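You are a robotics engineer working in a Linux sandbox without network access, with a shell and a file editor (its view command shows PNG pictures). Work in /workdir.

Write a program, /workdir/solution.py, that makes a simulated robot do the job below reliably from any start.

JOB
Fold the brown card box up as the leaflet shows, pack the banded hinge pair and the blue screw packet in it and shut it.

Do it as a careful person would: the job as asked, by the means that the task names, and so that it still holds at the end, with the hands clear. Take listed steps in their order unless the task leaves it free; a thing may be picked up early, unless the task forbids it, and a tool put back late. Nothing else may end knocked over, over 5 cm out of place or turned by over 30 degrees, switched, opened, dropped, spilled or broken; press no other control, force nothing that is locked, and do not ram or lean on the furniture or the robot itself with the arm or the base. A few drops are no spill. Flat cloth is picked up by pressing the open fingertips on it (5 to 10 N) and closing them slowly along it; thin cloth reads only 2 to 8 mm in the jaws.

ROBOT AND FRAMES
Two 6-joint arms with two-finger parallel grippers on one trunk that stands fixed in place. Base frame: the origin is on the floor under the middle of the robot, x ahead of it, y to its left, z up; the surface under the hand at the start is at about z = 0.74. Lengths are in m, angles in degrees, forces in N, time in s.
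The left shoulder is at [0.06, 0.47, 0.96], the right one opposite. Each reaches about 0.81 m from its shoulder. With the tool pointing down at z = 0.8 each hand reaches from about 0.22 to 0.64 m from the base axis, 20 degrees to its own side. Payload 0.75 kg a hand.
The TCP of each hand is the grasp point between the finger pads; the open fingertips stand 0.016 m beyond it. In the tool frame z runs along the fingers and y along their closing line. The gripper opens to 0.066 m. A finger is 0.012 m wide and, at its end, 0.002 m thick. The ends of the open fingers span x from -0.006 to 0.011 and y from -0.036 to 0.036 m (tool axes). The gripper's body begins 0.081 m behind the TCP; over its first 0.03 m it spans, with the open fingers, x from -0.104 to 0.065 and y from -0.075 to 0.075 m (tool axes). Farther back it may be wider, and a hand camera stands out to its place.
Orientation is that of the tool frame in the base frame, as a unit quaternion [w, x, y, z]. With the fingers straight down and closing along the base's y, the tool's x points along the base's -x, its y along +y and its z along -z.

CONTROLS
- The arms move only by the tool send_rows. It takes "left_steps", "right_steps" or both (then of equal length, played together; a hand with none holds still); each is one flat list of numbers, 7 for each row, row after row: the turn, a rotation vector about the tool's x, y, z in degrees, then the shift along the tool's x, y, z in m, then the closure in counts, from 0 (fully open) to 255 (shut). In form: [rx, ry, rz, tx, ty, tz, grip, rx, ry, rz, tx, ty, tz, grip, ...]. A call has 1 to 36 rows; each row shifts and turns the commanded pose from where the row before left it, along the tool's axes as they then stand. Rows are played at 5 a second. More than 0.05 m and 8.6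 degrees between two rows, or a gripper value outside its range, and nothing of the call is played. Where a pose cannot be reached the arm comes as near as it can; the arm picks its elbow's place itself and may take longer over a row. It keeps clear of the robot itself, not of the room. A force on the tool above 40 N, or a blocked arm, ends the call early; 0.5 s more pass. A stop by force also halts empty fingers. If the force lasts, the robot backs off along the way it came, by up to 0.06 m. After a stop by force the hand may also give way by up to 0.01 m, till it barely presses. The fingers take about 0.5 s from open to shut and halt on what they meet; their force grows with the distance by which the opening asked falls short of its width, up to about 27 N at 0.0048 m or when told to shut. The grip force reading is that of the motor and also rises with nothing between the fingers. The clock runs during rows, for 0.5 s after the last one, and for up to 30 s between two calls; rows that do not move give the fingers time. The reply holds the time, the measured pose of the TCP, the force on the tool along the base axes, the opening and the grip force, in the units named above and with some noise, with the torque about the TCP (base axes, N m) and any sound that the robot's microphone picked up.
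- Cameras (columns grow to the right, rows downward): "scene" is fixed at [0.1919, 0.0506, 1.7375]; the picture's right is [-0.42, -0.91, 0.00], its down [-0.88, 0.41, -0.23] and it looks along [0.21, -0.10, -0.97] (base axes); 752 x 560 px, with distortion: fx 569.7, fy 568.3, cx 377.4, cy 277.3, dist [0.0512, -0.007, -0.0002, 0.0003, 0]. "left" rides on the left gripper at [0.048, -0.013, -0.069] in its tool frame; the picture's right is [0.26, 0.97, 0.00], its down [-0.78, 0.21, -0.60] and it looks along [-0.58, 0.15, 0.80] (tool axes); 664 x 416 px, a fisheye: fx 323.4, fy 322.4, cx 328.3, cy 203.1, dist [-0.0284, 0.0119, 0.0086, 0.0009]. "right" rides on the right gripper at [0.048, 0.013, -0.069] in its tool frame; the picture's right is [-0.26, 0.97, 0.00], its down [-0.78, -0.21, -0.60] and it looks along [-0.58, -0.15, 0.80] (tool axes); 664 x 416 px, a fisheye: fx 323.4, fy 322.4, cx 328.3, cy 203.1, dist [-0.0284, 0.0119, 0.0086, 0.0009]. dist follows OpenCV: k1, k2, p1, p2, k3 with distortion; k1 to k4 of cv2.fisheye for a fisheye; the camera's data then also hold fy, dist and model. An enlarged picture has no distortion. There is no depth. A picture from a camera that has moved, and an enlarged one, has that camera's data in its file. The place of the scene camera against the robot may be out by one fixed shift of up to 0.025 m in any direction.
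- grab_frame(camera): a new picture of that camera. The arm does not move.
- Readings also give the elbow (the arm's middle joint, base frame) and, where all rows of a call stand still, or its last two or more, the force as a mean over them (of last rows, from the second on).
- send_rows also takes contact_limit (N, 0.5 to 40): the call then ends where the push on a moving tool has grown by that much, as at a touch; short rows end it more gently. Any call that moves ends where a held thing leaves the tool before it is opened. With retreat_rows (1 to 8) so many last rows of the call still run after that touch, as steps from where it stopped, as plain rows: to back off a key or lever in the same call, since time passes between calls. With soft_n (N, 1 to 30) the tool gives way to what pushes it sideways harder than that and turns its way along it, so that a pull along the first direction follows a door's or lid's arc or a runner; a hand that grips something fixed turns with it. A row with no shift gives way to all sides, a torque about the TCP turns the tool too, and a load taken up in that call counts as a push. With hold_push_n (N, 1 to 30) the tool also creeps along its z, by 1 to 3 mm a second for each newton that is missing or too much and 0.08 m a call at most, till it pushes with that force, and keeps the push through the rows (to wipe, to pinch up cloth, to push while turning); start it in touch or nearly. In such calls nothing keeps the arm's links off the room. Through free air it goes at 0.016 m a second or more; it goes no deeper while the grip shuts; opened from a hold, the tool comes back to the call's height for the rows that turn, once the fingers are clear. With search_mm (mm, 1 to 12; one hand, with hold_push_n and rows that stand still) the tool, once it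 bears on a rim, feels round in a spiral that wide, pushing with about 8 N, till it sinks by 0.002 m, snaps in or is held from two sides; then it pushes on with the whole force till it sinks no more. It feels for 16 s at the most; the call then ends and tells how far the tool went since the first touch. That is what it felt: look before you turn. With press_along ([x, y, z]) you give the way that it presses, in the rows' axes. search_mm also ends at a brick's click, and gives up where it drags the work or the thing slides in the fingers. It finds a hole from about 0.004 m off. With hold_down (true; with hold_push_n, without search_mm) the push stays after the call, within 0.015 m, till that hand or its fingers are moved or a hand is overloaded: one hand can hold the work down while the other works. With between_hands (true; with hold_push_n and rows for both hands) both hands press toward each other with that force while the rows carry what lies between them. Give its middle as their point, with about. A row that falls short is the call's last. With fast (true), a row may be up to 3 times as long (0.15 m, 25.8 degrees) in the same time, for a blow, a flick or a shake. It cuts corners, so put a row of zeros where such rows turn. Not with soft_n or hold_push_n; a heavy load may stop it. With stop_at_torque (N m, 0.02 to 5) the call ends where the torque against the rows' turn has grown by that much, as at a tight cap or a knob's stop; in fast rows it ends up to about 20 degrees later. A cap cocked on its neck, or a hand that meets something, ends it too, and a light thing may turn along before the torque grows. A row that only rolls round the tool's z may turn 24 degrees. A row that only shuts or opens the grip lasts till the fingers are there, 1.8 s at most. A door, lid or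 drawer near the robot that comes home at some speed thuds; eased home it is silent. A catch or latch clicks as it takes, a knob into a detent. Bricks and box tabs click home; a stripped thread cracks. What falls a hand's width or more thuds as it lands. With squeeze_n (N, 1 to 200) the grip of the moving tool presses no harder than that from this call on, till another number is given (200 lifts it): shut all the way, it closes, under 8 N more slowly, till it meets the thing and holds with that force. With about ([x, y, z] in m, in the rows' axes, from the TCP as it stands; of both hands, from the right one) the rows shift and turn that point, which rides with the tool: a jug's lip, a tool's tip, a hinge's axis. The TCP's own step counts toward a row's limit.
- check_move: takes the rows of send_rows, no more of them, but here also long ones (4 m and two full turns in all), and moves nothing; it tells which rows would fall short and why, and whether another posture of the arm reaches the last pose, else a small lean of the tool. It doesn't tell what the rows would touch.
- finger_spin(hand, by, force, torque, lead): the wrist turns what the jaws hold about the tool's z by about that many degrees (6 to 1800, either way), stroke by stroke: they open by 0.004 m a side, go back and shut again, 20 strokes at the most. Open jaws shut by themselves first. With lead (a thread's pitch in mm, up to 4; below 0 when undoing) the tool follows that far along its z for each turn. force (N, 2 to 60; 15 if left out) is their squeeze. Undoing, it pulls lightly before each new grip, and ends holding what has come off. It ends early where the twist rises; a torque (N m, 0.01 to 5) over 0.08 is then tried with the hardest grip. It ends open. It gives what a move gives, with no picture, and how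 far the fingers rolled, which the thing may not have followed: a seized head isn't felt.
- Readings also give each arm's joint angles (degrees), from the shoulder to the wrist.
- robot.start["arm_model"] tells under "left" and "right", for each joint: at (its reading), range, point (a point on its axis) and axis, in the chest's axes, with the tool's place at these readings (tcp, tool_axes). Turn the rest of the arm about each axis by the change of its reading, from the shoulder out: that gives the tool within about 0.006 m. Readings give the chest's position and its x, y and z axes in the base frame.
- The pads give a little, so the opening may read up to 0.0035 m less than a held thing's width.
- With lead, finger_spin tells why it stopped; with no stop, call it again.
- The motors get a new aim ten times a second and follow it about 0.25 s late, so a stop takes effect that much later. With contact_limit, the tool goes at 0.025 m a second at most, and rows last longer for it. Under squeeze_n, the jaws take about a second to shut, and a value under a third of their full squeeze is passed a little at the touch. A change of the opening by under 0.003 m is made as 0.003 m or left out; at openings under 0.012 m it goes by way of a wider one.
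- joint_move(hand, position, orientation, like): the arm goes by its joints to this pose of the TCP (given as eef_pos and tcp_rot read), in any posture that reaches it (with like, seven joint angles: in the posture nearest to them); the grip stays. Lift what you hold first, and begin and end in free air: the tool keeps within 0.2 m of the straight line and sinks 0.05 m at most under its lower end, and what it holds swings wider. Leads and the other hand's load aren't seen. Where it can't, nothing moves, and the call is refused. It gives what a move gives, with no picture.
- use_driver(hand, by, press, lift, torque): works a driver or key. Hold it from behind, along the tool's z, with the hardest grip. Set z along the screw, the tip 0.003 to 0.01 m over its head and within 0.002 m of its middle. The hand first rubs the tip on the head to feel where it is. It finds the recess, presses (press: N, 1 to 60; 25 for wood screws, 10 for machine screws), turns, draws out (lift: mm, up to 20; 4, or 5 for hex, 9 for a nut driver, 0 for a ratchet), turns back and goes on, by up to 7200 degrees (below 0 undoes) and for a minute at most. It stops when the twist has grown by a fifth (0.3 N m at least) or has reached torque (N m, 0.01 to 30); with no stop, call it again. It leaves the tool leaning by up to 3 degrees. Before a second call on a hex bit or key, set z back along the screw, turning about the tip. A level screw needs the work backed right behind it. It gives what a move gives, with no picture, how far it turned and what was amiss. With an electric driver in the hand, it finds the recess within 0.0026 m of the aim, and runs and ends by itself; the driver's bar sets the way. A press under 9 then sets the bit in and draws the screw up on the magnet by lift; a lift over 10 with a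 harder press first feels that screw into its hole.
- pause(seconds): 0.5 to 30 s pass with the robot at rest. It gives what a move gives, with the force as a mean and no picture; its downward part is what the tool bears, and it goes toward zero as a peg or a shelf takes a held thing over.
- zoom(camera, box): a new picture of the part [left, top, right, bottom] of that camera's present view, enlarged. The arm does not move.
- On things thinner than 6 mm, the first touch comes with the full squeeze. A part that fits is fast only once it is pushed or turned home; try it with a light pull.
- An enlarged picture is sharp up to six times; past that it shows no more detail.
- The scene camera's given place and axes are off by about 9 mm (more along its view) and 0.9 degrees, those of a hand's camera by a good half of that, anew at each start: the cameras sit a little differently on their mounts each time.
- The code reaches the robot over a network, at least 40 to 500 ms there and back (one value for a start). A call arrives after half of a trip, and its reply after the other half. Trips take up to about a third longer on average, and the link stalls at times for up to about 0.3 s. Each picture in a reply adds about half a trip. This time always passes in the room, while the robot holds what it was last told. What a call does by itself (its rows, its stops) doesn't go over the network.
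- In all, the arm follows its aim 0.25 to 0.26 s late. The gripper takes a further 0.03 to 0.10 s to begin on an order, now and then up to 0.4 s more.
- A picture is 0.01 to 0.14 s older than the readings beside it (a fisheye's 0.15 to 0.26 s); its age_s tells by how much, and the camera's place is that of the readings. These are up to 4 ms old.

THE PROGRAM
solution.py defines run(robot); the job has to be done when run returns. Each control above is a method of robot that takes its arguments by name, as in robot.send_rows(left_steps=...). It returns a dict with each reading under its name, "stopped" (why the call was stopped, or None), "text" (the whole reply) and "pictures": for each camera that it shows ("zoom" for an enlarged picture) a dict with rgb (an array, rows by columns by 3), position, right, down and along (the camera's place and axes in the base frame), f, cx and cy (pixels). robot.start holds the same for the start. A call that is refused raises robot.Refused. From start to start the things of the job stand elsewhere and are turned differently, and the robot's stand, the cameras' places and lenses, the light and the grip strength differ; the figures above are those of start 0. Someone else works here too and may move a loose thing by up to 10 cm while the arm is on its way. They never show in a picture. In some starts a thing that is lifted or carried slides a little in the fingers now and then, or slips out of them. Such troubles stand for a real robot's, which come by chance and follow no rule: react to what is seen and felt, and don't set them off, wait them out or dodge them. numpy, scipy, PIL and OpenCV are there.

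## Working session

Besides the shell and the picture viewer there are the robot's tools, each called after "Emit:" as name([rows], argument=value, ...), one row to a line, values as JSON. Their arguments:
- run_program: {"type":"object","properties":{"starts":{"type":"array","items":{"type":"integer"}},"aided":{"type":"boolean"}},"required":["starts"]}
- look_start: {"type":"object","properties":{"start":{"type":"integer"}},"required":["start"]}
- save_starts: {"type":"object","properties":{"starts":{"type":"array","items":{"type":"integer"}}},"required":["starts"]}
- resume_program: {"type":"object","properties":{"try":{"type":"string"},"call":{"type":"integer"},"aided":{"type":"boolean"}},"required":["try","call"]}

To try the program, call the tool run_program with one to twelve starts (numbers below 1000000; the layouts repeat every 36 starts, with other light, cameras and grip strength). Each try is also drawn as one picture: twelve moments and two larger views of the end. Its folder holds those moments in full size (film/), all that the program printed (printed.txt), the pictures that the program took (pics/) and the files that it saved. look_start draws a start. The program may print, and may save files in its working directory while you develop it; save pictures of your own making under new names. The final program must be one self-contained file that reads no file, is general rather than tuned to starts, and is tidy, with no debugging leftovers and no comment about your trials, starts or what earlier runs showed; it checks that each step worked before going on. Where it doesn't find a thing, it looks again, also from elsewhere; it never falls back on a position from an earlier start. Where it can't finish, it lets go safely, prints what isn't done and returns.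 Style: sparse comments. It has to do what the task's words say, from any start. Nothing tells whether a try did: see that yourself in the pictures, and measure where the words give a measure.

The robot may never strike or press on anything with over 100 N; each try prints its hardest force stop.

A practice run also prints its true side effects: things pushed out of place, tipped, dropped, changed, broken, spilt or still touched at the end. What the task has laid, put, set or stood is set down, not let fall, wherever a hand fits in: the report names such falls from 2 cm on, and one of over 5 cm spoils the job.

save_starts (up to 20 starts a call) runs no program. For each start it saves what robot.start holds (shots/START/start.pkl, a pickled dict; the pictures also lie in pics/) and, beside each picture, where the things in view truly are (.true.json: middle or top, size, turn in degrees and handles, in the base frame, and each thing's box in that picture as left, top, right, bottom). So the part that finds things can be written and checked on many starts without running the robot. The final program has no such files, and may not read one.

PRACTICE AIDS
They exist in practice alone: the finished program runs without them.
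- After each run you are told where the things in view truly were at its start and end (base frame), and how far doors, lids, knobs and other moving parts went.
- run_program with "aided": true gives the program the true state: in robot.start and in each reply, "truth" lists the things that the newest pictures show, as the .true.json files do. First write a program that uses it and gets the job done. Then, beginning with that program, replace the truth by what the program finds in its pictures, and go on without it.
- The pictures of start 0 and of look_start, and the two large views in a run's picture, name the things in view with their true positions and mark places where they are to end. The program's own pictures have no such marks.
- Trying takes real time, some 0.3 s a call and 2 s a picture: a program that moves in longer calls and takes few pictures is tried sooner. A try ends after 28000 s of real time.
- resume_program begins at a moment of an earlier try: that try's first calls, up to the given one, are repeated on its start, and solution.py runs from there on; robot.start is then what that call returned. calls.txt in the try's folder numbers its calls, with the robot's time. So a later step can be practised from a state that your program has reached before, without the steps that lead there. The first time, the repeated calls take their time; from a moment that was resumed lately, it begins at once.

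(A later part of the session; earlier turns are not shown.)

View /tmp/a.png

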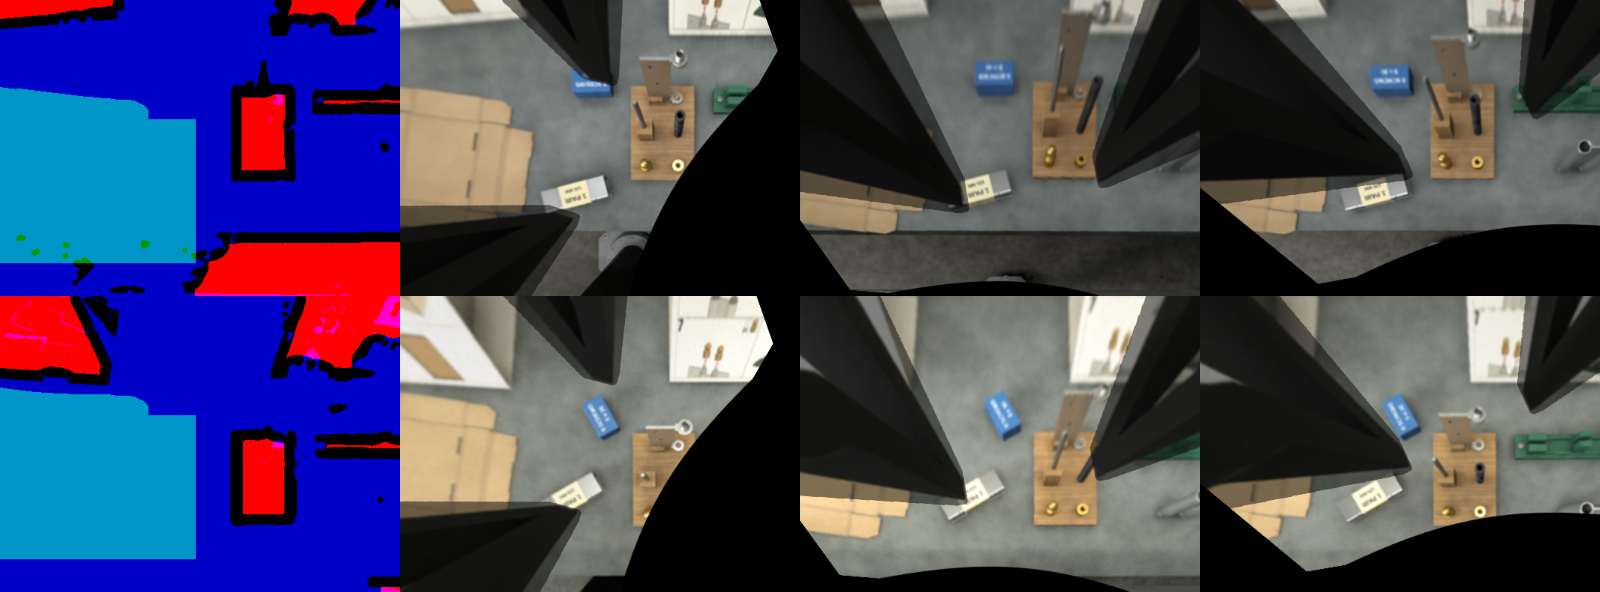

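```bash
cd /workdir; ls; ls src dev; wc -l src/*.py; cat src/a_kin.py
```

```text
dev
pics
runs
shots
solution.py
src
start0
dev:
__pycache__
aid.py
aid2.py
base.py
boxm.py
build.py
chk.py
drive.py
ed.py
hand.py
lay.py
m1.py
m2.py
off.py
p0_kin.py
plot.py
prog.py
resume.txt
s_full.py
show.py
t1.py
t10.py
t11.py
t12.py
t13.py
t2.py
t3.py
t4.py
t5.py
t6.py
t7.py
t8.py
t9.py
tape.py
txt.py

src:
a_kin.py
b_box.py
c_eye.py
d_look.py
e_fold.py
f_items.py
g_job.py
  315 src/a_kin.py
   85 src/b_box.py
  154 src/c_eye.py
  177 src/d_look.py
  304 src/e_fold.py
  217 src/f_items.py
  155 src/g_job.py
 1407 total
"""Folds the card box, packs the hinge pair and the screw packet, and shuts it. Lengths are in mm, angles in degrees."""
import re
from collections import namedtuple
from itertools import product

import cv2
import numpy as np
from scipy import ndimage, optimize
from scipy.spatial.transform import Rotation

X, Y, Z = np.eye(3)
TABLE = 740.0
HANDS = ('left', 'right')


class Failed(Exception):
    """A step of the job cannot be done."""


class Upset(Failed):
    """A move was stopped or did not find what it expected; it may be tried again."""


def sin(a):
    return np.sin(np.radians(a))


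def cos(a):
    return np.cos(np.radians(a))


def atan(y, x):
    return np.degrees(np.arctan2(y, x))


def wrap(a, period=360):
    return (a + period / 2) % period - period / 2


def vec(*v):
    return np.array(v, float)


def norm(v):
    return float(np.linalg.norm(v))


def turn(v):
    return cv2.Rodrigues(np.radians(np.asarray(v, float)))[0]


def turn_vector(R):
    return np.degrees(Rotation.from_matrix(R).as_rotvec())


def rx(a):
    return turn(X * a)


def ry(a):
    return turn(Y * a)


def rz(a):
    return turn(Z * a)


# ---------------------------------------------------------------- arms

UPPER_ARM, ELBOW_SKEW, FOREARM, HAND_LENGTH = 305.9, 11.23, 300.0, 199.7
FLANGE = ry(90)
TIP = vec(2.5, 0, 16)
OPEN = 66.0
STIFFNESS = 1000 * vec(4.5, 7, 3.8, 1.3, 2.5, 0.25)
LOWEST, HIGHEST = vec(-170, -100, 5, -170, -100, -170), vec(170, 68, 174, 170, 122, 170)

# The hand as balls in the tool frame: x, y, z, radius.
HAND_BALLS = vec((2, 0, 0, 16), (2, 0, -30, 28), (2, 0, -62, 38), (2, 52, -89, 30), (2, -52, -89, 30), (0, 0, -105, 38),
                 (0, 0, -150, 36), (-78, 0, -112, 33), (-45, 0, -120, 25), (54, 0, -76, 27))

Way = namedtuple('Way', 'tip R gap force', defaults=(None, np.zeros(3)))


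def shifted(way, by):
    return way._replace(tip=way.tip + by)


def relaxed(way):
    return way._replace(force=np.zeros(3))


def tool(azimuth, tilt, roll=0):
    """Fingers leaning from straight down toward the azimuth; at roll 0 the closing line is level."""
    return rz(azimuth) @ ry(180 - tilt) @ rz(roll)


class Arm:
    """Kinematics of one arm, and the command that brings its soft joints to a wanted pose."""

    def __init__(self, name, reading):
        self.name = name
        self.side = -1 if name == 'left' else 1
        self.shoulder = vec(60, -470 * self.side, 960)
        self.offset, self.mount_error = np.zeros(6), np.zeros(6)
        self.way = Way(None, None, OPEN)
        self.restart(reading)
        (p, R), (eye, axes) = self.forward(self.q), picture_pose(reading['pictures'][name])
        self.mount = R.T @ (eye - p), R.T @ axes

    def chain(self, q):
        s = self.side
        A = rz(s * q[0])
        elbow = self.shoulder + A @ ry(q[1] + ELBOW_SKEW)[:, 2] * UPPER_ARM
        B = A @ ry(q[1] + q[2] - 90)
        wrist = elbow + B[:, 0] * FOREARM
        C = B @ rx(s * q[3])
        D = C @ ry(q[4])
        R = D @ rx(s * q[5]) @ FLANGE
        axes = np.array([s * Z, A[:, 1], A[:, 1], s * B[:, 0], C[:, 1], s * D[:, 0]])
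        return wrist + R[:, 2] * HAND_LENGTH, R, axes, np.array([self.shoulder] * 2 + [elbow] + [wrist] * 3)

    def forward(self, q):
        return self.chain(q)[:2]

    def inverse(self, p, R, like):
        s = self.side
        w = p - R[:, 2] * HAND_LENGTH - self.shoulder
        d = norm(w)
        if d >= UPPER_ARM + FOREARM:
            return None
        azimuth = atan(w[1], w[0])
        a = np.degrees(np.arccos((UPPER_ARM ** 2 + d * d - FOREARM ** 2) / (2 * UPPER_ARM * d)))
        b = np.degrees(np.arccos((UPPER_ARM ** 2 + FOREARM ** 2 - d * d) / (2 * UPPER_ARM * FOREARM)))
        q2, q3 = atan(np.hypot(w[0], w[1]), w[2]) - a - ELBOW_SKEW, 180 - b + ELBOW_SKEW
        M = (rz(azimuth) @ ry(q2 + q3 - 90)).T @ R @ FLANGE.T
        q4, q5, q6 = atan(M[1, 0], -M[2, 0]), np.degrees(np.arccos(np.clip(M[0, 0], -1, 1))), atan(M[0, 1], M[0, 2])
        both = [vec(s * azimuth, q2, q3, s * q4, q5, s * q6),
                vec(s * azimuth, q2, q3, s * wrap(q4 + 180), -q5, s * wrap(q6 + 180))]
        return both[0] if like is None else min(both, key=lambda q: np.abs(q - like).sum())

    def joints(self, reading):
        w, x, y, z = reading[self.name + '_tcp_rot']
        rough = np.delete(np.array(reading[self.name + '_joint angles'], float), 2)
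        q = self.inverse(1000 * np.array(reading[self.name + '_eef_pos']), Rotation.from_quat([x, y, z, w]).as_matrix(), rough)
        return rough if q is None else q

    def tip_at(self, q):
        p, R = self.forward(q + self.offset)
        return p + R @ TIP, R

    def seat(self, error=None):
        """The camera in the tool frame."""
        error = self.mount_error if error is None else error
        return self.mount[0] + error[:3], self.mount[1] @ turn(error[3:6])

    def camera(self, q, errors=None):
        p, R = self.forward(q + (self.offset if errors is None else errors[:6]))
        eye, axes = self.seat(None if errors is None else errors[6:12])
        return p + R @ eye, R @ axes

    def gaze(self, target, R, distance):
        """The way from which the hand's camera sees the target between its open fingertips."""
        eye = self.seat()[0] - TIP
        return Way(target - R @ eye * (1 - distance / norm(eye)), R, OPEN)

    def balls(self, q):
        p, R, _, points = self.chain(q + self.offset)
        links = np.vstack([np.linspace(points[3], points[2], 7), np.linspace(points[2], points[0], 6)[1:]])
        return np.vstack([np.c_[p + HAND_BALLS[:, :3] @ R.T, HAND_BALLS[:, 3]], np.c_[links, np.full(len(links), 48)]])

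    def within(self, q, margin=4):
        return q is not None and bool(np.all((q > LOWEST + margin) & (q < HIGHEST - margin)))

    def joints_for(self, tip, R, like=None):
        q = self.inverse(tip - R @ TIP, R, like)
        return None if q is None else q - self.offset

    def reaches(self, tip, R):
        q = self.joints_for(tip, R)
        return self.within(q) and norm(self.chain(q)[3][3] - self.shoulder) < 590

    def leaning(self, tips, least=0, most=48):
        """The most upright tool that reaches these points and the air above them, or None."""
        out = np.mean(tips, 0) - self.shoulder
        tools = (tool(atan(out[1], out[0]), tilt) for tilt in range(least, most + 1, 3))
        return next((R for R in tools if all(self.reaches(tip + up * Z, R) for tip in tips for up in (0, 90))), None)

    def sag(self, q):
        """The joints' give under gravity, and the half width of their friction band."""
        p, _, _, points = self.chain(q)
        out = rz(self.side * q[0])[:, 0] / 1000
        a, b, c = np.diff(np.array([points[0], points[2], points[3], p]) @ out)
        load = a + 0.893 * b + 0.281 * c
        return -vec(0, 3.07 * load, 1.116 * (b + 0.253 * c), 0, 1.07 * c, 0), vec(0.13, 0.33 + 1.81 * load, 0.43, 0.135, 0.176, 0.14)

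    def restart(self, reading):
        self.q = self.joints(reading)
        self.drag, self.travel = vec(0, 0.225, 0.338, 0, 0.353, 0), np.zeros(6)
        give, band = self.sag(self.q)
        self.command = self.forward(self.q + give + band * self.drag)
        self.way = Way(*self.tip_at(self.q), self.way.gap)

    def settle(self, reading):
        """In free air: correct the kept command by what the reading shows."""
        q = self.joints(reading)
        aim = self.inverse(*self.command, q)
        if aim is not None:
            give, band = self.sag(q)
            self.drag = np.where(np.abs(self.travel) > 1, self.drag, np.clip((aim - q - give) / band, -1, 1))
            self.command = self.forward(q + give + band * self.drag)
        self.q = q
        self.way = Way(*self.tip_at(q), self.way.gap)

    def solve(self, way, like=None):
        q = self.joints_for(way.tip, way.R, like)
        if q is None:
            raise Upset(f'the {self.name} hand cannot reach its work')
        return q

    def row(self, way):
        q = self.solve(way, self.q)
        p, R, axes, points = self.chain(q)
        push = np.cross(axes, p + R @ TIP - points) @ way.force / STIFFNESS
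        step = q - self.q
        self.drag = np.clip(self.drag + (step + np.clip(0.2 * push, -0.15, 0.15)) / 0.08, -1, 1)
        self.travel = step + np.where(step * self.travel < 0, 0, self.travel)
        self.q, self.way = q, way
        give, band = self.sag(q)
        (p0, R0), (p1, R1) = self.command, self.forward(q + give + band * self.drag + push)
        r, t = turn_vector(R0.T @ R1), R0.T @ (p1 - p0)
        over = max(norm(r) / 8.4, norm(t) / 49, 1)
        self.command = p0 + R0 @ t / over, R0 @ turn(r / over)
        return [*(r / over), *(t / over / 1000), np.clip(255 * (1 - way.gap / OPEN), 0, 255)]

    def line(self, ways, speed=25, spin=6, rows=1):
        """Ways cut into rows; a gap of 0 shuts the fingers at once."""
        path, a, q = [], self.way, self.q
        for b in ways:
            b = b._replace(gap=a.gap) if b.gap is None else b
            r = turn_vector(a.R.T @ b.R)
            ramp = a.gap > 0 and b.gap > 0
            before, q = q, self.solve(b, q)
            n = max(rows, int(np.ceil(max(norm(b.tip - a.tip) / speed, norm(r) / spin, np.abs(q - before).max() / 9))))
            for t in np.arange(1, n + 1) / n:
                path.append(Way(a.tip + (b.tip - a.tip) * t, a.R @ turn(r * t),
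                                a.gap + (b.gap - a.gap) * t if ramp else b.gap, a.force + (b.force - a.force) * t))
            a = b
        return path

    def swing(self, way):
        """A move by the joints."""
        q = self.solve(way)
        n = 2 + int(max(norm(way.tip - self.way.tip) / 30, np.abs(q - self.q).max() / 5, norm(turn_vector(way.R @ self.way.R.T)) / 5))
        gap = self.way.gap if way.gap is None else way.gap
        return [Way(*self.tip_at(self.q + (q - self.q) * t), gap) for t in np.arange(1, n + 1) / n]


class Rig:
    """Both arms, played together."""

    def __init__(self, robot):
        self.robot, self.reading = robot, robot.start
        self.arms = {h: Arm(h, robot.start) for h in HANDS}
        self.heard = ''

    def play(self, paths, carrying=False, **options):
        """Plays the rows. Card that springs out of a pinch is no reason to stop."""
        n = max(len(p) for p in paths.values()) + 1
        for h, p in paths.items():
            for way in p:
                self.arms[h].solve(way)
            p = p + p[-1:] * (n - len(p))
            paths[h] = [b._replace(gap=a.gap) for a, b in zip([self.arms[h].way] + p, p)]
        i = 0
        while i < n:
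            steps = {h + '_steps': [float(x) for way in p[i:i + 36] for x in self.arms[h].row(way)] for h, p in paths.items()}
            self.note(self.robot.send_rows(**steps, **options))
            why = self.reading['stopped']
            if not why and 'out of reach' not in self.reading['text']:
                i += 36
                continue
            pressing = {h: [arm.way] * n for h, arm in self.arms.items() if arm.way.force.any()}
            for arm in self.arms.values():
                arm.restart(self.reading)
            if carrying or 'left the tool' not in (why or ''):
                raise Upset(why or 'a hand fell short')
            paths = {**pressing, **paths}
            i = min(i + int(re.search(r'row (\d+)', why)[1]), n - 1)

    def note(self, reading):
        self.reading = reading
        self.heard += reading['text'] + '\n'

    def move(self, hand, *ways, speed=25, spin=6, rows=1, **options):
        self.play({hand: self.arms[hand].line(ways, speed, spin, rows)}, **options)

    def swing(self, **goals):
        self.play({h: self.arms[h].swing(way) for h, way in goals.items()})
        for h in goals:
            self.settle(h)

    def settle(self, hand):
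        self.arms[hand].settle(self.reading)

    def wait(self, seconds):
        self.note(self.robot.pause(seconds=seconds))

    def gap(self, hand):
        return 1000 * self.reading[hand + '_grip_width']

    def tip(self, hand):
        return self.arms[hand].tip_at(self.arms[hand].joints(self.reading))

    def miss(self, hand):
        return self.tip(hand)[0] - self.arms[hand].way.tip
```

```bash
cd /workdir; cat src/b_box.py; cat src/e_fold.py
```

```text
# ---------------------------------------------------------------- the blank

CARD = 3.0
MIDDLE = vec(0, 58, 0)
# Box frame: origin under the middle of the floor, +y toward the lid. Each panel: parent, a point on its crease, outward direction, outline.
Panel = namedtuple('Panel', 'parent crease out outline')


def mirrored(outline):
    return [(-x, y) for x, y in outline[::-1]]


def symmetric(*half):
    return list(half) + mirrored(half)


PANELS = {
    'floor': Panel(None, (0, 0), (0, 1), symmetric((86.5, -71.6), (86.5, 71.6))),
    'front wall': Panel('floor', (0, -71.6), (0, -1), symmetric((87.8, -121.7), (87.8, -76.8), (86.5, -71.6))),
    'wall top': Panel('front wall', (0, -121.7), (0, -1), symmetric((83.7, -128.3), (83.9, -121.7))),
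    'inner wall': Panel('wall top', (0, -128.3), (0, -1), symmetric((80.7, -175), (83.7, -128.3))),
    'back wall': Panel('floor', (0, 71.6), (0, 1), symmetric((86.6, 71.6), (86.6, 121.6))),
    'lid': Panel('back wall', (0, 121.6), (0, 1), symmetric((82.5, 121.6), (82.5, 254.5))),
    'flap': Panel('lid', (0, 254.5), (0, 1), symmetric((77.3, 254.5), (65.8, 295.7)))}
for side, sign, flip in (('far', 1, list), ('near', -1, mirrored)):
    PANELS.update({
        f'{side} side': Panel('floor', (86.5 * sign, 10), (sign, 0), flip([(86.5, -68.2), (136.5, -68.2), (136.5, 68.2), (86.5, 68.2)])),
        f'{side} front ear': Panel(f'{side} side', (86.5 * sign, -68.2), (0, -1),
                                   flip([(89.5, -68.2), (89.5, -127.2), (124.6, -127.2), (134.6, -107.2), (134.6, -68.2)])),
        f'{side} back ear': Panel(f'{side} side', (86.5 * sign, 68.2), (0, 1),
                                  flip([(89.5, 68.2), (134.6, 68.2), (134.6, 105.2), (124.6, 125.2), (89.5, 125.2)])),
        f'{side} wing': Panel('lid', (82.3 * sign, 202), (sign, 0), flip([(82.5, 127.6), (90.6, 129), (98.9, 134.8), (107.3, 144.3),
                                                                       (115.9, 157.4), (124.3, 173.5), (124.3, 231.1), (82.5, 247.3)])),
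        f'{side} tab': Panel('inner wall', (0, -175), (0, -1), flip([(30, -175), (31.9, -178), (63.1, -178), (65, -175)]))})


def both_faces(outline, step=None):
    ring = np.array(outline, float)
    if step:
        ring = np.vstack([np.linspace(a, b, int(norm(b - a) / step) + 1, endpoint=False) for a, b in zip(ring, np.roll(ring, -1, 0))])
    return np.vstack([np.c_[ring, np.full(len(ring), z)] for z in (0, CARD)])


CORNERS = {name: both_faces(panel.outline) for name, panel in PANELS.items()}
EDGES = {name: both_faces(panel.outline, 5) for name, panel in PANELS.items()}


class Box(namedtuple('Box', 'x y yaw angles')):
    """Where the box stands, and how far each crease is folded."""

    @property
    def origin(self):
        return vec(self.x, self.y, TABLE)

    def point(self, p):
        return self.origin + np.asarray(p, float) @ rz(self.yaw).T

    def local(self, p):
        return (np.asarray(p, float) - self.origin) @ rz(self.yaw)

    def way(self, tip, R, gap=None, force=(0, 0, 0)):
        return Way(self.point(tip), rz(self.yaw) @ R, gap, rz(self.yaw) @ np.asarray(force, float))

    def toward(self, goal, t):
        """That part of the way to the goal, turning about the middle of the blank."""
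        yaw = self.yaw + t * wrap(goal.yaw - self.yaw)
        x, y, _ = (1 - t) * self.point(MIDDLE) + t * goal.point(MIDDLE) - rz(yaw) @ MIDDLE
        return self._replace(x=x, y=y, yaw=wrap(yaw))

    def angle(self, name):
        return self.angles.get(name, 0.0)

    def folded(self, angles):
        return self._replace(angles={**self.angles, **angles})

    def place(self, points):
        """Points given per panel on the flat blank, as they now stand in the base frame."""
        frames = {None: (self.origin, rz(self.yaw))}
        for name, (parent, crease, out, _) in PANELS.items():
            t, R = frames[parent]
            if self.angle(name):
                pivot, Q = vec(*crease, CARD / 2), turn(vec(out[1], -out[0], 0) * self.angle(name))
                t, R = t + R @ (pivot - Q @ pivot), R @ Q
            frames[name] = t, R
        return {name: frames[name][0] + p @ frames[name][1].T for name, p in points.items()}
# ---------------------------------------------------------------- folding

# Panels that one hand lifts off the table: their width, and how far behind the crease the inner finger stands to press them over.
WIDTH = {'side': 50, 'wing': 42, 'flap': 41.2, 'wall': 46.7}
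FRONT = ('front wall', 'wall top', 'inner wall')
# As the inner wall is rolled over: the angles of the wall's top and of the inner wall, and how far out on that the finger lies.
ROLL = (25, 25, 28), (45, 25, 28), (65, 25, 28), (85, 25, 28), (92, 35, 29), (93, 50, 32), (93, 65, 37), (90, 90, 41)
# Where two hands press on the blank to turn it: near corners, so that each load bears right under its finger.
PAIRS = ((60, 130), (-56, -118)), ((-60, 130), (56, -118)), ((120, 56), (-120, -56)), ((-120, 56), (120, -56))


class Folder(Looker):
    """The single moves of folding. Ways are given in the box's frame."""

    def at(self, *way, **more):
        return self.box.way(*way, **more)

    def come(self, hand, way, over, short=7):
        idle = self.arms[other(hand)].way.tip[2] > TABLE + 200
        self.swing(**{hand: shifted(way, over)}, **{other(hand): PARKED[other(hand)]} if idle else {})
        self.move(hand, shifted(way, over * short / norm(over)), speed=13)
        self.settle(hand)

    def leave(self, hand, by=Z * 90):
        way = relaxed(self.arms[hand].way)
        self.move(hand, way, shifted(way, by), speed=15, rows=2)

    def back_out(self):
        """Lets go, and draws each hand that is at work back along its fingers."""
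        for hand, arm in self.arms.items():
            way = relaxed(arm.way)._replace(gap=min(self.gap(hand) + 12, OPEN))
            if way.tip[2] < TABLE + 200:
                for goal in (way, shifted(way, -45 * way.R[:, 2]), shifted(way, -45 * way.R[:, 2] + 50 * Z)):
                    try:
                        self.move(hand, goal, speed=10, rows=4)
                    except Upset:
                        pass

    def hold(self, hand, spot, R, gap=OPEN, force=20):
        way = self.at((*spot, CARD + 6 * abs(R[2, 0])), R, gap)
        self.come(hand, way, Z * 90)
        self.move(hand, way, way._replace(force=-force * Z), speed=3, rows=3)

    def tow(self, goal, *hands):
        """Slides the box under the hands that press or grip it."""
        box, twist = self.box, wrap(goal.yaw - self.box.yaw)
        n = 2 + int(norm(goal.point(MIDDLE) - box.point(MIDDLE)) / 8 + abs(twist) / 4)
        ways = {h: self.arms[h].way for h in hands}
        self.play({h: [way._replace(tip=box.toward(goal, t).point(box.local(way.tip)), R=rz(t * twist * (len(hands) == 1)) @ way.R)
                       for t in np.arange(1, n + 1) / n] for h, way in ways.items()})
        self.box = goal
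        self.play({h: self.arms[h].line([shifted(self.arms[h].way, -np.clip(self.miss(h), -20, 20) * (1.2, 1.2, 0))], rows=4) for h in hands})

    def slide(self, x, y):
        self.hold('left', (0, 10), tool(-90 - self.box.yaw, 0), force=10)
        self.tow(self.box._replace(x=x, y=y), 'left')
        self.leave('left')

    def swivel(self, goal):
        """Each hand presses on one end of the blank, and together they turn it."""
        box, across = self.box, rz(-self.box.toward(goal, 0.5).yaw)[:2, 1]
        spots = max((p for pair in PAIRS for p in (pair, pair[::-1])), key=lambda p: np.subtract(*p) @ across / norm(np.subtract(*p)))
        R = self.arms['right'].leaning([b.point((*spots[1], CARD)) for b in (box, goal)], 6)
        if R is None:
            return self.slide(min(box.x, goal.x), min(box.y, goal.y))
        self.hold('left', spots[0], tool(-90 - box.yaw, 15), 0, 10)
        self.hold('right', spots[1], rz(-box.yaw) @ R, 0, 10)
        self.tow(goal, *HANDS)
        self.leave('right')
        self.leave('left')

    def square_tray(self):
        way = self.at((-20, -68, 28), tool(0, 0), 36)
        self.come('right', way, Z * 70, 0)
        self.move('right', way._replace(gap=0), rows=6, squeeze_n=20)
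        self.tow(self.box._replace(yaw=0), 'right')
        self.release()

    def release(self):
        way = relaxed(self.arms['right'].way)
        self.move('right', *[way._replace(gap=gap) for gap in (13, 18, 24, 34)], rows=2)
        self.leave('right', Z * 70)

    def straddle(self, name):
        """Ways of a hand astride a crease: the inner fingertip stands on the card behind it, and the hand leans about that tip."""
        crease, out = vec(*PANELS[name].crease, 0), vec(*PANELS[name].out, 0)
        upright = tool(-90 if out[0] else 0, 0)

        def way(lean, gap, back, z=CARD, push=18):
            Q = turn(np.cross(out, Z) * lean)
            return self.at(crease - out * back + Z * z + Q @ out * gap / 2, Q @ upright, gap, -push * Z)
        return way, WIDTH[name.split()[-1]]

    def lift_edge(self, name):
        """With both fingertips down, one on the table, the jaws close on the flat panel's edge and roll it up."""
        (astride, width), back = self.straddle(name), 4
        wide, out = width + back + 6, rz(self.box.yaw) @ vec(*PANELS[name].out, 0)

        def level(lean, gap=wide, push=24, pull=0):
            way = astride(lean, gap, back, max(CARD, -gap * sin(lean)) + 0.8, push)
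            return way._replace(force=way.force - pull * out)

        lean = -4
        self.come('left', level(lean, push=0), Z * 75)
        self.move('left', level(lean, push=0), level(lean), speed=3, rows=3)
        for step in range(12):
            on_outer = np.cross(Z, out) @ self.reading['left_moment'] > 0.1
            if on_outer and step:
                break
            lean += -2 if on_outer else 0.6
            self.move('left', level(lean))
        self.move('left', level(lean, wide - 6, pull=4)._replace(gap=wide - 15), rows=5, squeeze_n=9)
        gap = self.gap('left')
        self.move('left', level(8, gap + 1, pull=5)._replace(gap=gap - 9), level(42, gap - 1, pull=5)._replace(gap=width - 10), spin=4)
        self.let_go(astride, 42, back)

    def let_go(self, astride, lean, back):
        gap = self.gap('left')
        self.move('left', astride(lean, gap, back, push=9), rows=2)
        self.move('left', astride(lean - 5, OPEN, back, push=9), rows=int((OPEN - gap) / 4) + 1)
        self.move('left', astride(lean - 5, OPEN, back, push=0), astride(lean - 8, OPEN, back - 2, 9, 0),
                  astride(0, OPEN, back - 2, 11, 0), rows=2)
        self.leave('left')

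    def close_in(self, name, back):
        """Sets the outer pad against the raised panel's edge and the inner finger down behind the crease."""
        (astride, width), angle = self.straddle(name), self.box.angle(name)
        span = width * cos(angle)
        gap = min(span + 1.5 * sin(angle) + back, OPEN)
        first = astride(0, OPEN, OPEN - span - 9, 9, 0)
        self.come('left', first, Z * 80)
        self.move('left', first, astride(0, gap, back + 4, 7, 0), speed=4, rows=2)
        self.move('left', astride(0, gap, back + 4, push=0), astride(0, gap, back + 4), rows=2)
        return lambda lean, gap, behind, *rest, **more: astride(lean, gap, behind + 4, *rest, **more)

    def stroke(self, name):
        """Takes a slightly raised panel by its edge and rolls it farther."""
        width, angle = self.straddle(name)[1], self.box.angle(name)
        back = min(OPEN - width * cos(angle) - 3, 26)
        astride, ways = self.close_in(name, back), []
        for lean in np.linspace(0, 42, 7):
            rise = np.clip((width * sin(angle) - 1.5 * cos(angle) - 1.5 + back * sin(lean) + 1.5 * cos(lean)) / width, 0, 1)
            gap = width * np.sqrt(1 - rise ** 2) + 1.5 * rise + back * cos(lean) - 1.5 * sin(lean)
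            if rise >= 0.93 and ways:
                break
            ways.append(astride(lean, gap - 1, back)._replace(gap=gap - 5))
        if rise > 0.85:
            lean = np.clip(lean, 32, 40)
            ways += [astride(lean, back * cos(lean) + gap, back) for gap in (14, 8, 2)]
        self.move('left', ways[0], *ways, spin=4, speed=3, rows=2, squeeze_n=9)
        self.let_go(astride, lean, back)

    def press_over(self, name, back, top, seconds):
        """Folds a half raised panel far past upright and holds it there, so that it springs back to upright."""
        radius, angle = 0.56 * self.straddle(name)[1], min(self.box.angle(name), 100)
        astride = self.close_in(name, back)

        def arc(a, push=18):
            u, z = radius * cos(a) + 1.5 * sin(a) + back, radius * sin(a) - 1.5 * cos(a) - 1.5
            return astride(atan(z, u), min(np.hypot(u, z), OPEN), back, push=push)

        self.move('left', *map(arc, np.linspace(angle + 8, top, 10)), spin=4, rows=2, squeeze_n=20)
        self.wait(seconds)
        self.move('left', *[arc(a, 11) for a in np.linspace(top, 65, 12)], astride(10, OPEN, back, push=0),
                  astride(10, OPEN, back - 4, 8, 0), astride(0, OPEN, back - 14, 12, 0), astride(0, OPEN, back - 14, 100, 0), speed=14)

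    def fold_ear(self, name):
        """The nearly shut fingers fork the ear and swing it in."""
        (x, y), end = PANELS[name].crease, PANELS[name].out[1]

        def fork(angle, gap):
            out = vec(-np.sign(x) * sin(angle), end * cos(angle), 0)
            azimuth = atan(out[1], out[0])
            return self.at(vec(x, y, 30) + 42 * out, tool(azimuth, 20) if x < 0 else tool(azimuth + 180, 0), gap)

        start = np.clip(self.box.angle(name), 0, 90)
        self.come('left', fork(start - 5, 36), Z * 60, 0)
        self.move('left', fork(start - 3, 5), rows=4)
        self.move('left', *[fork(a, 5) for a in np.linspace(start + 10, 158, 12)], spin=7)
        self.wait(12)
        self.move('left', *[fork(a, 5) for a in np.linspace(146, 96, 5)], spin=7)
        self.move('left', fork(92, 20), rows=3)
        self.leave('left', Z * 60)
        self.box = self.box.folded({name: 90})

    def scoop_front(self):
        """One finger slides under the lifted inner wall and raises the whole front."""
        Q = rx(50)

        def under(radius, angle):
            return self.at(vec(0, -71.6 - radius * cos(angle), 1.5 + radius * sin(angle)) + Q @ Y * OPEN / 2, Q @ tool(0, 0), OPEN)

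        self.come('right', under(116, 6), vec(0, -2, 56), 0)
        self.move('right', under(108, 1.8), under(78, 2.5), speed=4)
        self.move('right', under(74, 11), under(71, 22), under(69, 35), speed=5)
        self.move('right', under(68, 50), under(67, 65), under(67, 80), under(67, 94), speed=8)
        self.wait(8)
        self.move('right', under(74, 80), under(78, 55), under(85, 40), under(120, 35), under(140, 50), speed=12)

    def rolling(self, wall, top, inner, out, push=0):
        """The upper finger lies on the inner wall and the lower one behind the front wall."""
        t = wall + top + inner
        y = -71.6 - 50.1 * cos(wall) - 6.6 * cos(wall + top) - out * cos(t) - 2.5 * sin(t)
        z = 1.5 + 50.1 * sin(wall) + 6.6 * sin(wall + top) + out * sin(t) - 2.5 * cos(t)
        lean = np.clip((270 - t) * 0.75, 12, 45)
        gap = min(max((y + 73.1 + 25 * cos(wall)) / cos(lean), 30 if t < 180 else 8), OPEN)
        force = 0, push * max(sin(t), 0), push * min(cos(t), -0.4 * (t > 180))
        return self.at(vec(-20, y, z) - rx(lean) @ Y * gap / 2, rx(lean) @ tool(0, 0), gap, force)

    def roll_front(self):
        """Stands the front wall up, rolls the inner wall over it and pinches the two together."""
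        wall, top, inner = map(self.box.angle, FRONT)
        if top + inner < 80:
            self.come('right', self.rolling(wall - 14, top, inner, 28), vec(0, -15, 50), 0)
            ways = [self.rolling(wall + (86 - wall) * t, top + 3 * t, inner + 4 * t, 28, 3 * t) for t in np.linspace(0, 1, 6)]
        else:
            ways = [self.at(vec(-20, -71.6, 1.5) + rx(-a) @ vec(0, -42, -3) + rx(45) @ Y * OPEN / 2, rx(45) @ tool(0, 0), OPEN)
                    for a in np.linspace(wall - 10, 88, 7)]
            ways.append(self.rolling(88, top, inner, 14))
            self.come('right', ways[0], vec(0, -35, 45), 0)
        self.move('right', *ways, speed=7)
        self.box = self.box.folded(dict(zip(FRONT, (55, 55, 55))))
        ways = [self.rolling(88, *stage, 8) for stage in ROLL if sum(stage[:2]) > min(top + inner + 8, 140)]
        self.move('right', *ways, speed=4, spin=3, squeeze_n=200)
        self.move('right', ways[-1]._replace(gap=0), rows=6)
        if self.gap('right') < 4:
            raise Upset('the front wall is not in the pinch')

    def lock_front(self):
        """Rocking the pinch outward lifts the tabs over the floor; rocking it inward pushes them into their slots."""
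        way = self.arms['right'].way
        top = way.tip - 30 * way.R[:, 2]
        for angle in (-12, -20, -26, -32) + (-6, -18, -24, -29, -34) * 4:
            Q = turn(rz(self.box.yaw) @ X * angle)
            self.move('right', Way(top + Q @ (way.tip - top), Q @ way.R, 0, -4 * Z), spin=2.5)
            if 'click' in self.heard:
                self.box = self.box.folded(dict(zip(FRONT, (90, 82, 98))))
                break
        self.release()

    def lift_lid(self):
        """Takes the lid by its flap and bends the back wall up."""
        flap = self.box.angle('flap')

        def grip(wall, lid, bend, gap, out=16):
            slope = wall + lid
            tip = vec(35, 71.6 + 50 * cos(wall) + 132.9 * cos(slope) + out * cos(slope + bend),
                      1.5 + 50 * sin(wall) + 132.9 * sin(slope) + out * sin(slope + bend))
            return self.at(tip, rx(slope + bend - 90) @ tool(0, 0), gap)

        first = self.box.angle('back wall'), self.box.angle('lid'), flap
        self.come('left', grip(*first, 36), grip(*first, 36, 95).tip - grip(*first, 36).tip, 0)
        self.move('left', grip(*first, 0), rows=6, squeeze_n=12)
        self.move('left', *[grip(wall, min(wall / 4, 6), flap - wall / 3.5, 0) for wall in np.linspace(first[0], 77, 9)], speed=12, spin=4)
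        self.wait(5)
        self.move('left', *[grip(wall, wall / 14, flap - wall / 5, 0) for wall in (65, 55, 42)], speed=12, spin=4)
        self.move('left', grip(40, 2, flap - 8, 24), rows=4)
        self.move('left', grip(38, 2, flap - 8, 24, 70), speed=12)
        self.box = self.box.folded({'back wall': 36, 'lid': 3, 'flap': flap - 8})

    def behind_lid(self, wall, lid, push=0, forward=0):
        """The upper finger lies on the lid's outside and the lower one behind the back wall."""
        slope = wall + lid
        r = np.interp(slope, (40, 90, 150), (64, 50, 54))
        y, z = 71.6 + 50 * cos(wall) + r * cos(slope) + 2.5 * sin(slope), 1.5 + 50 * sin(wall) + r * sin(slope) - 2.5 * cos(slope)
        lean = np.interp(slope, (40, 90, 125, 155, 180), (72, 52, 48, 36, 24))
        gap = np.clip((73.5 - y) / cos(lean), 6, OPEN)
        return self.at(vec(0, y, z) + rx(-lean) @ Y * gap / 2, rx(-lean) @ tool(0, 0), gap, (0, -push * sin(slope) - forward, push * cos(slope)))

    def lid_over(self):
        """The left hand brings the lid over, while the right one keeps the box from sliding."""
        wall, lid = self.box.angle('back wall'), self.box.angle('lid')
        self.come('right', self.at((0, -84, 40), tool(90, 44), 50), vec(0, -6, 90), 0)
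        self.box = self.box._replace(y=max(self.box.y + 5, 92), yaw=0)
        self.move('right', self.at((0, -77, 38), tool(90, 44), 50), speed=3)
        way = self.behind_lid(wall - 3, lid - 8)
        self.swing(left=shifted(way, vec(0, 125, 75)))
        self.move('left', shifted(way, vec(0, 100, 35)), way, speed=12)
        self.move('left', *[self.behind_lid(wall + (90 - wall) * t, lid + 8 * t, 2) for t in np.linspace(0, 1, 6)], speed=7, spin=3)
        self.move('left', *[self.behind_lid(91, a, 5, 2) for a in (20, 30, 38, 45, 50, 56) if a > min(lid + 8, 50)], speed=4, spin=3, squeeze_n=12)
        self.move('right', shifted(self.arms['right'].way, vec(0, -40, 25)), speed=8)
        self.move('left', self.behind_lid(91, 63, 5, 2), speed=3)

    def tuck(self):
        """The right fingertips bend the flap in behind the front wall, and the left hand shuts the lid on it."""
        def on_flap(slope, bend, push=0, down=27):
            a = bend - slope
            tip = vec(0, 71.6 - 132.9 * cos(slope) - down * cos(a) - 4.5 * sin(a), 51.6 + 132.9 * sin(slope) - down * sin(a) + 4.5 * cos(a))
            return self.at(tip, tool(90, 50), 50, (0, push, 0))

        flap = self.box.angle('flap')
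        way = on_flap(30, flap - 15)
        self.move('right', shifted(way, vec(0, -35, 5)), way, speed=8)
        self.settle('right')
        self.move('right', on_flap(30, flap, 1), on_flap(30, flap + 15, 3), on_flap(26, 85, 5), on_flap(25, 97, 6), on_flap(24, 107, 6), speed=3)
        self.play({'right': self.arms['right'].line([on_flap(19, 106, 6, 26), on_flap(15, 104, 6, 25)], rows=5),
                   'left': self.arms['left'].line([self.behind_lid(91, 74, 5, 4)], rows=10)})
        self.move('left', self.behind_lid(91, 78, 7, 2), speed=3)
        self.move('right', shifted(relaxed(self.arms['right'].way), vec(0, -25, 6)), speed=6)
        self.move('left', self.behind_lid(91, 90, 9), speed=3, spin=2)
        self.wait(20)
        self.leave('left', vec(0, 25, 50))
        self.leave('right', vec(0, -15, 50))
        self.box = self.box.folded({'back wall': 90, 'lid': 90, 'flap': 90})
```

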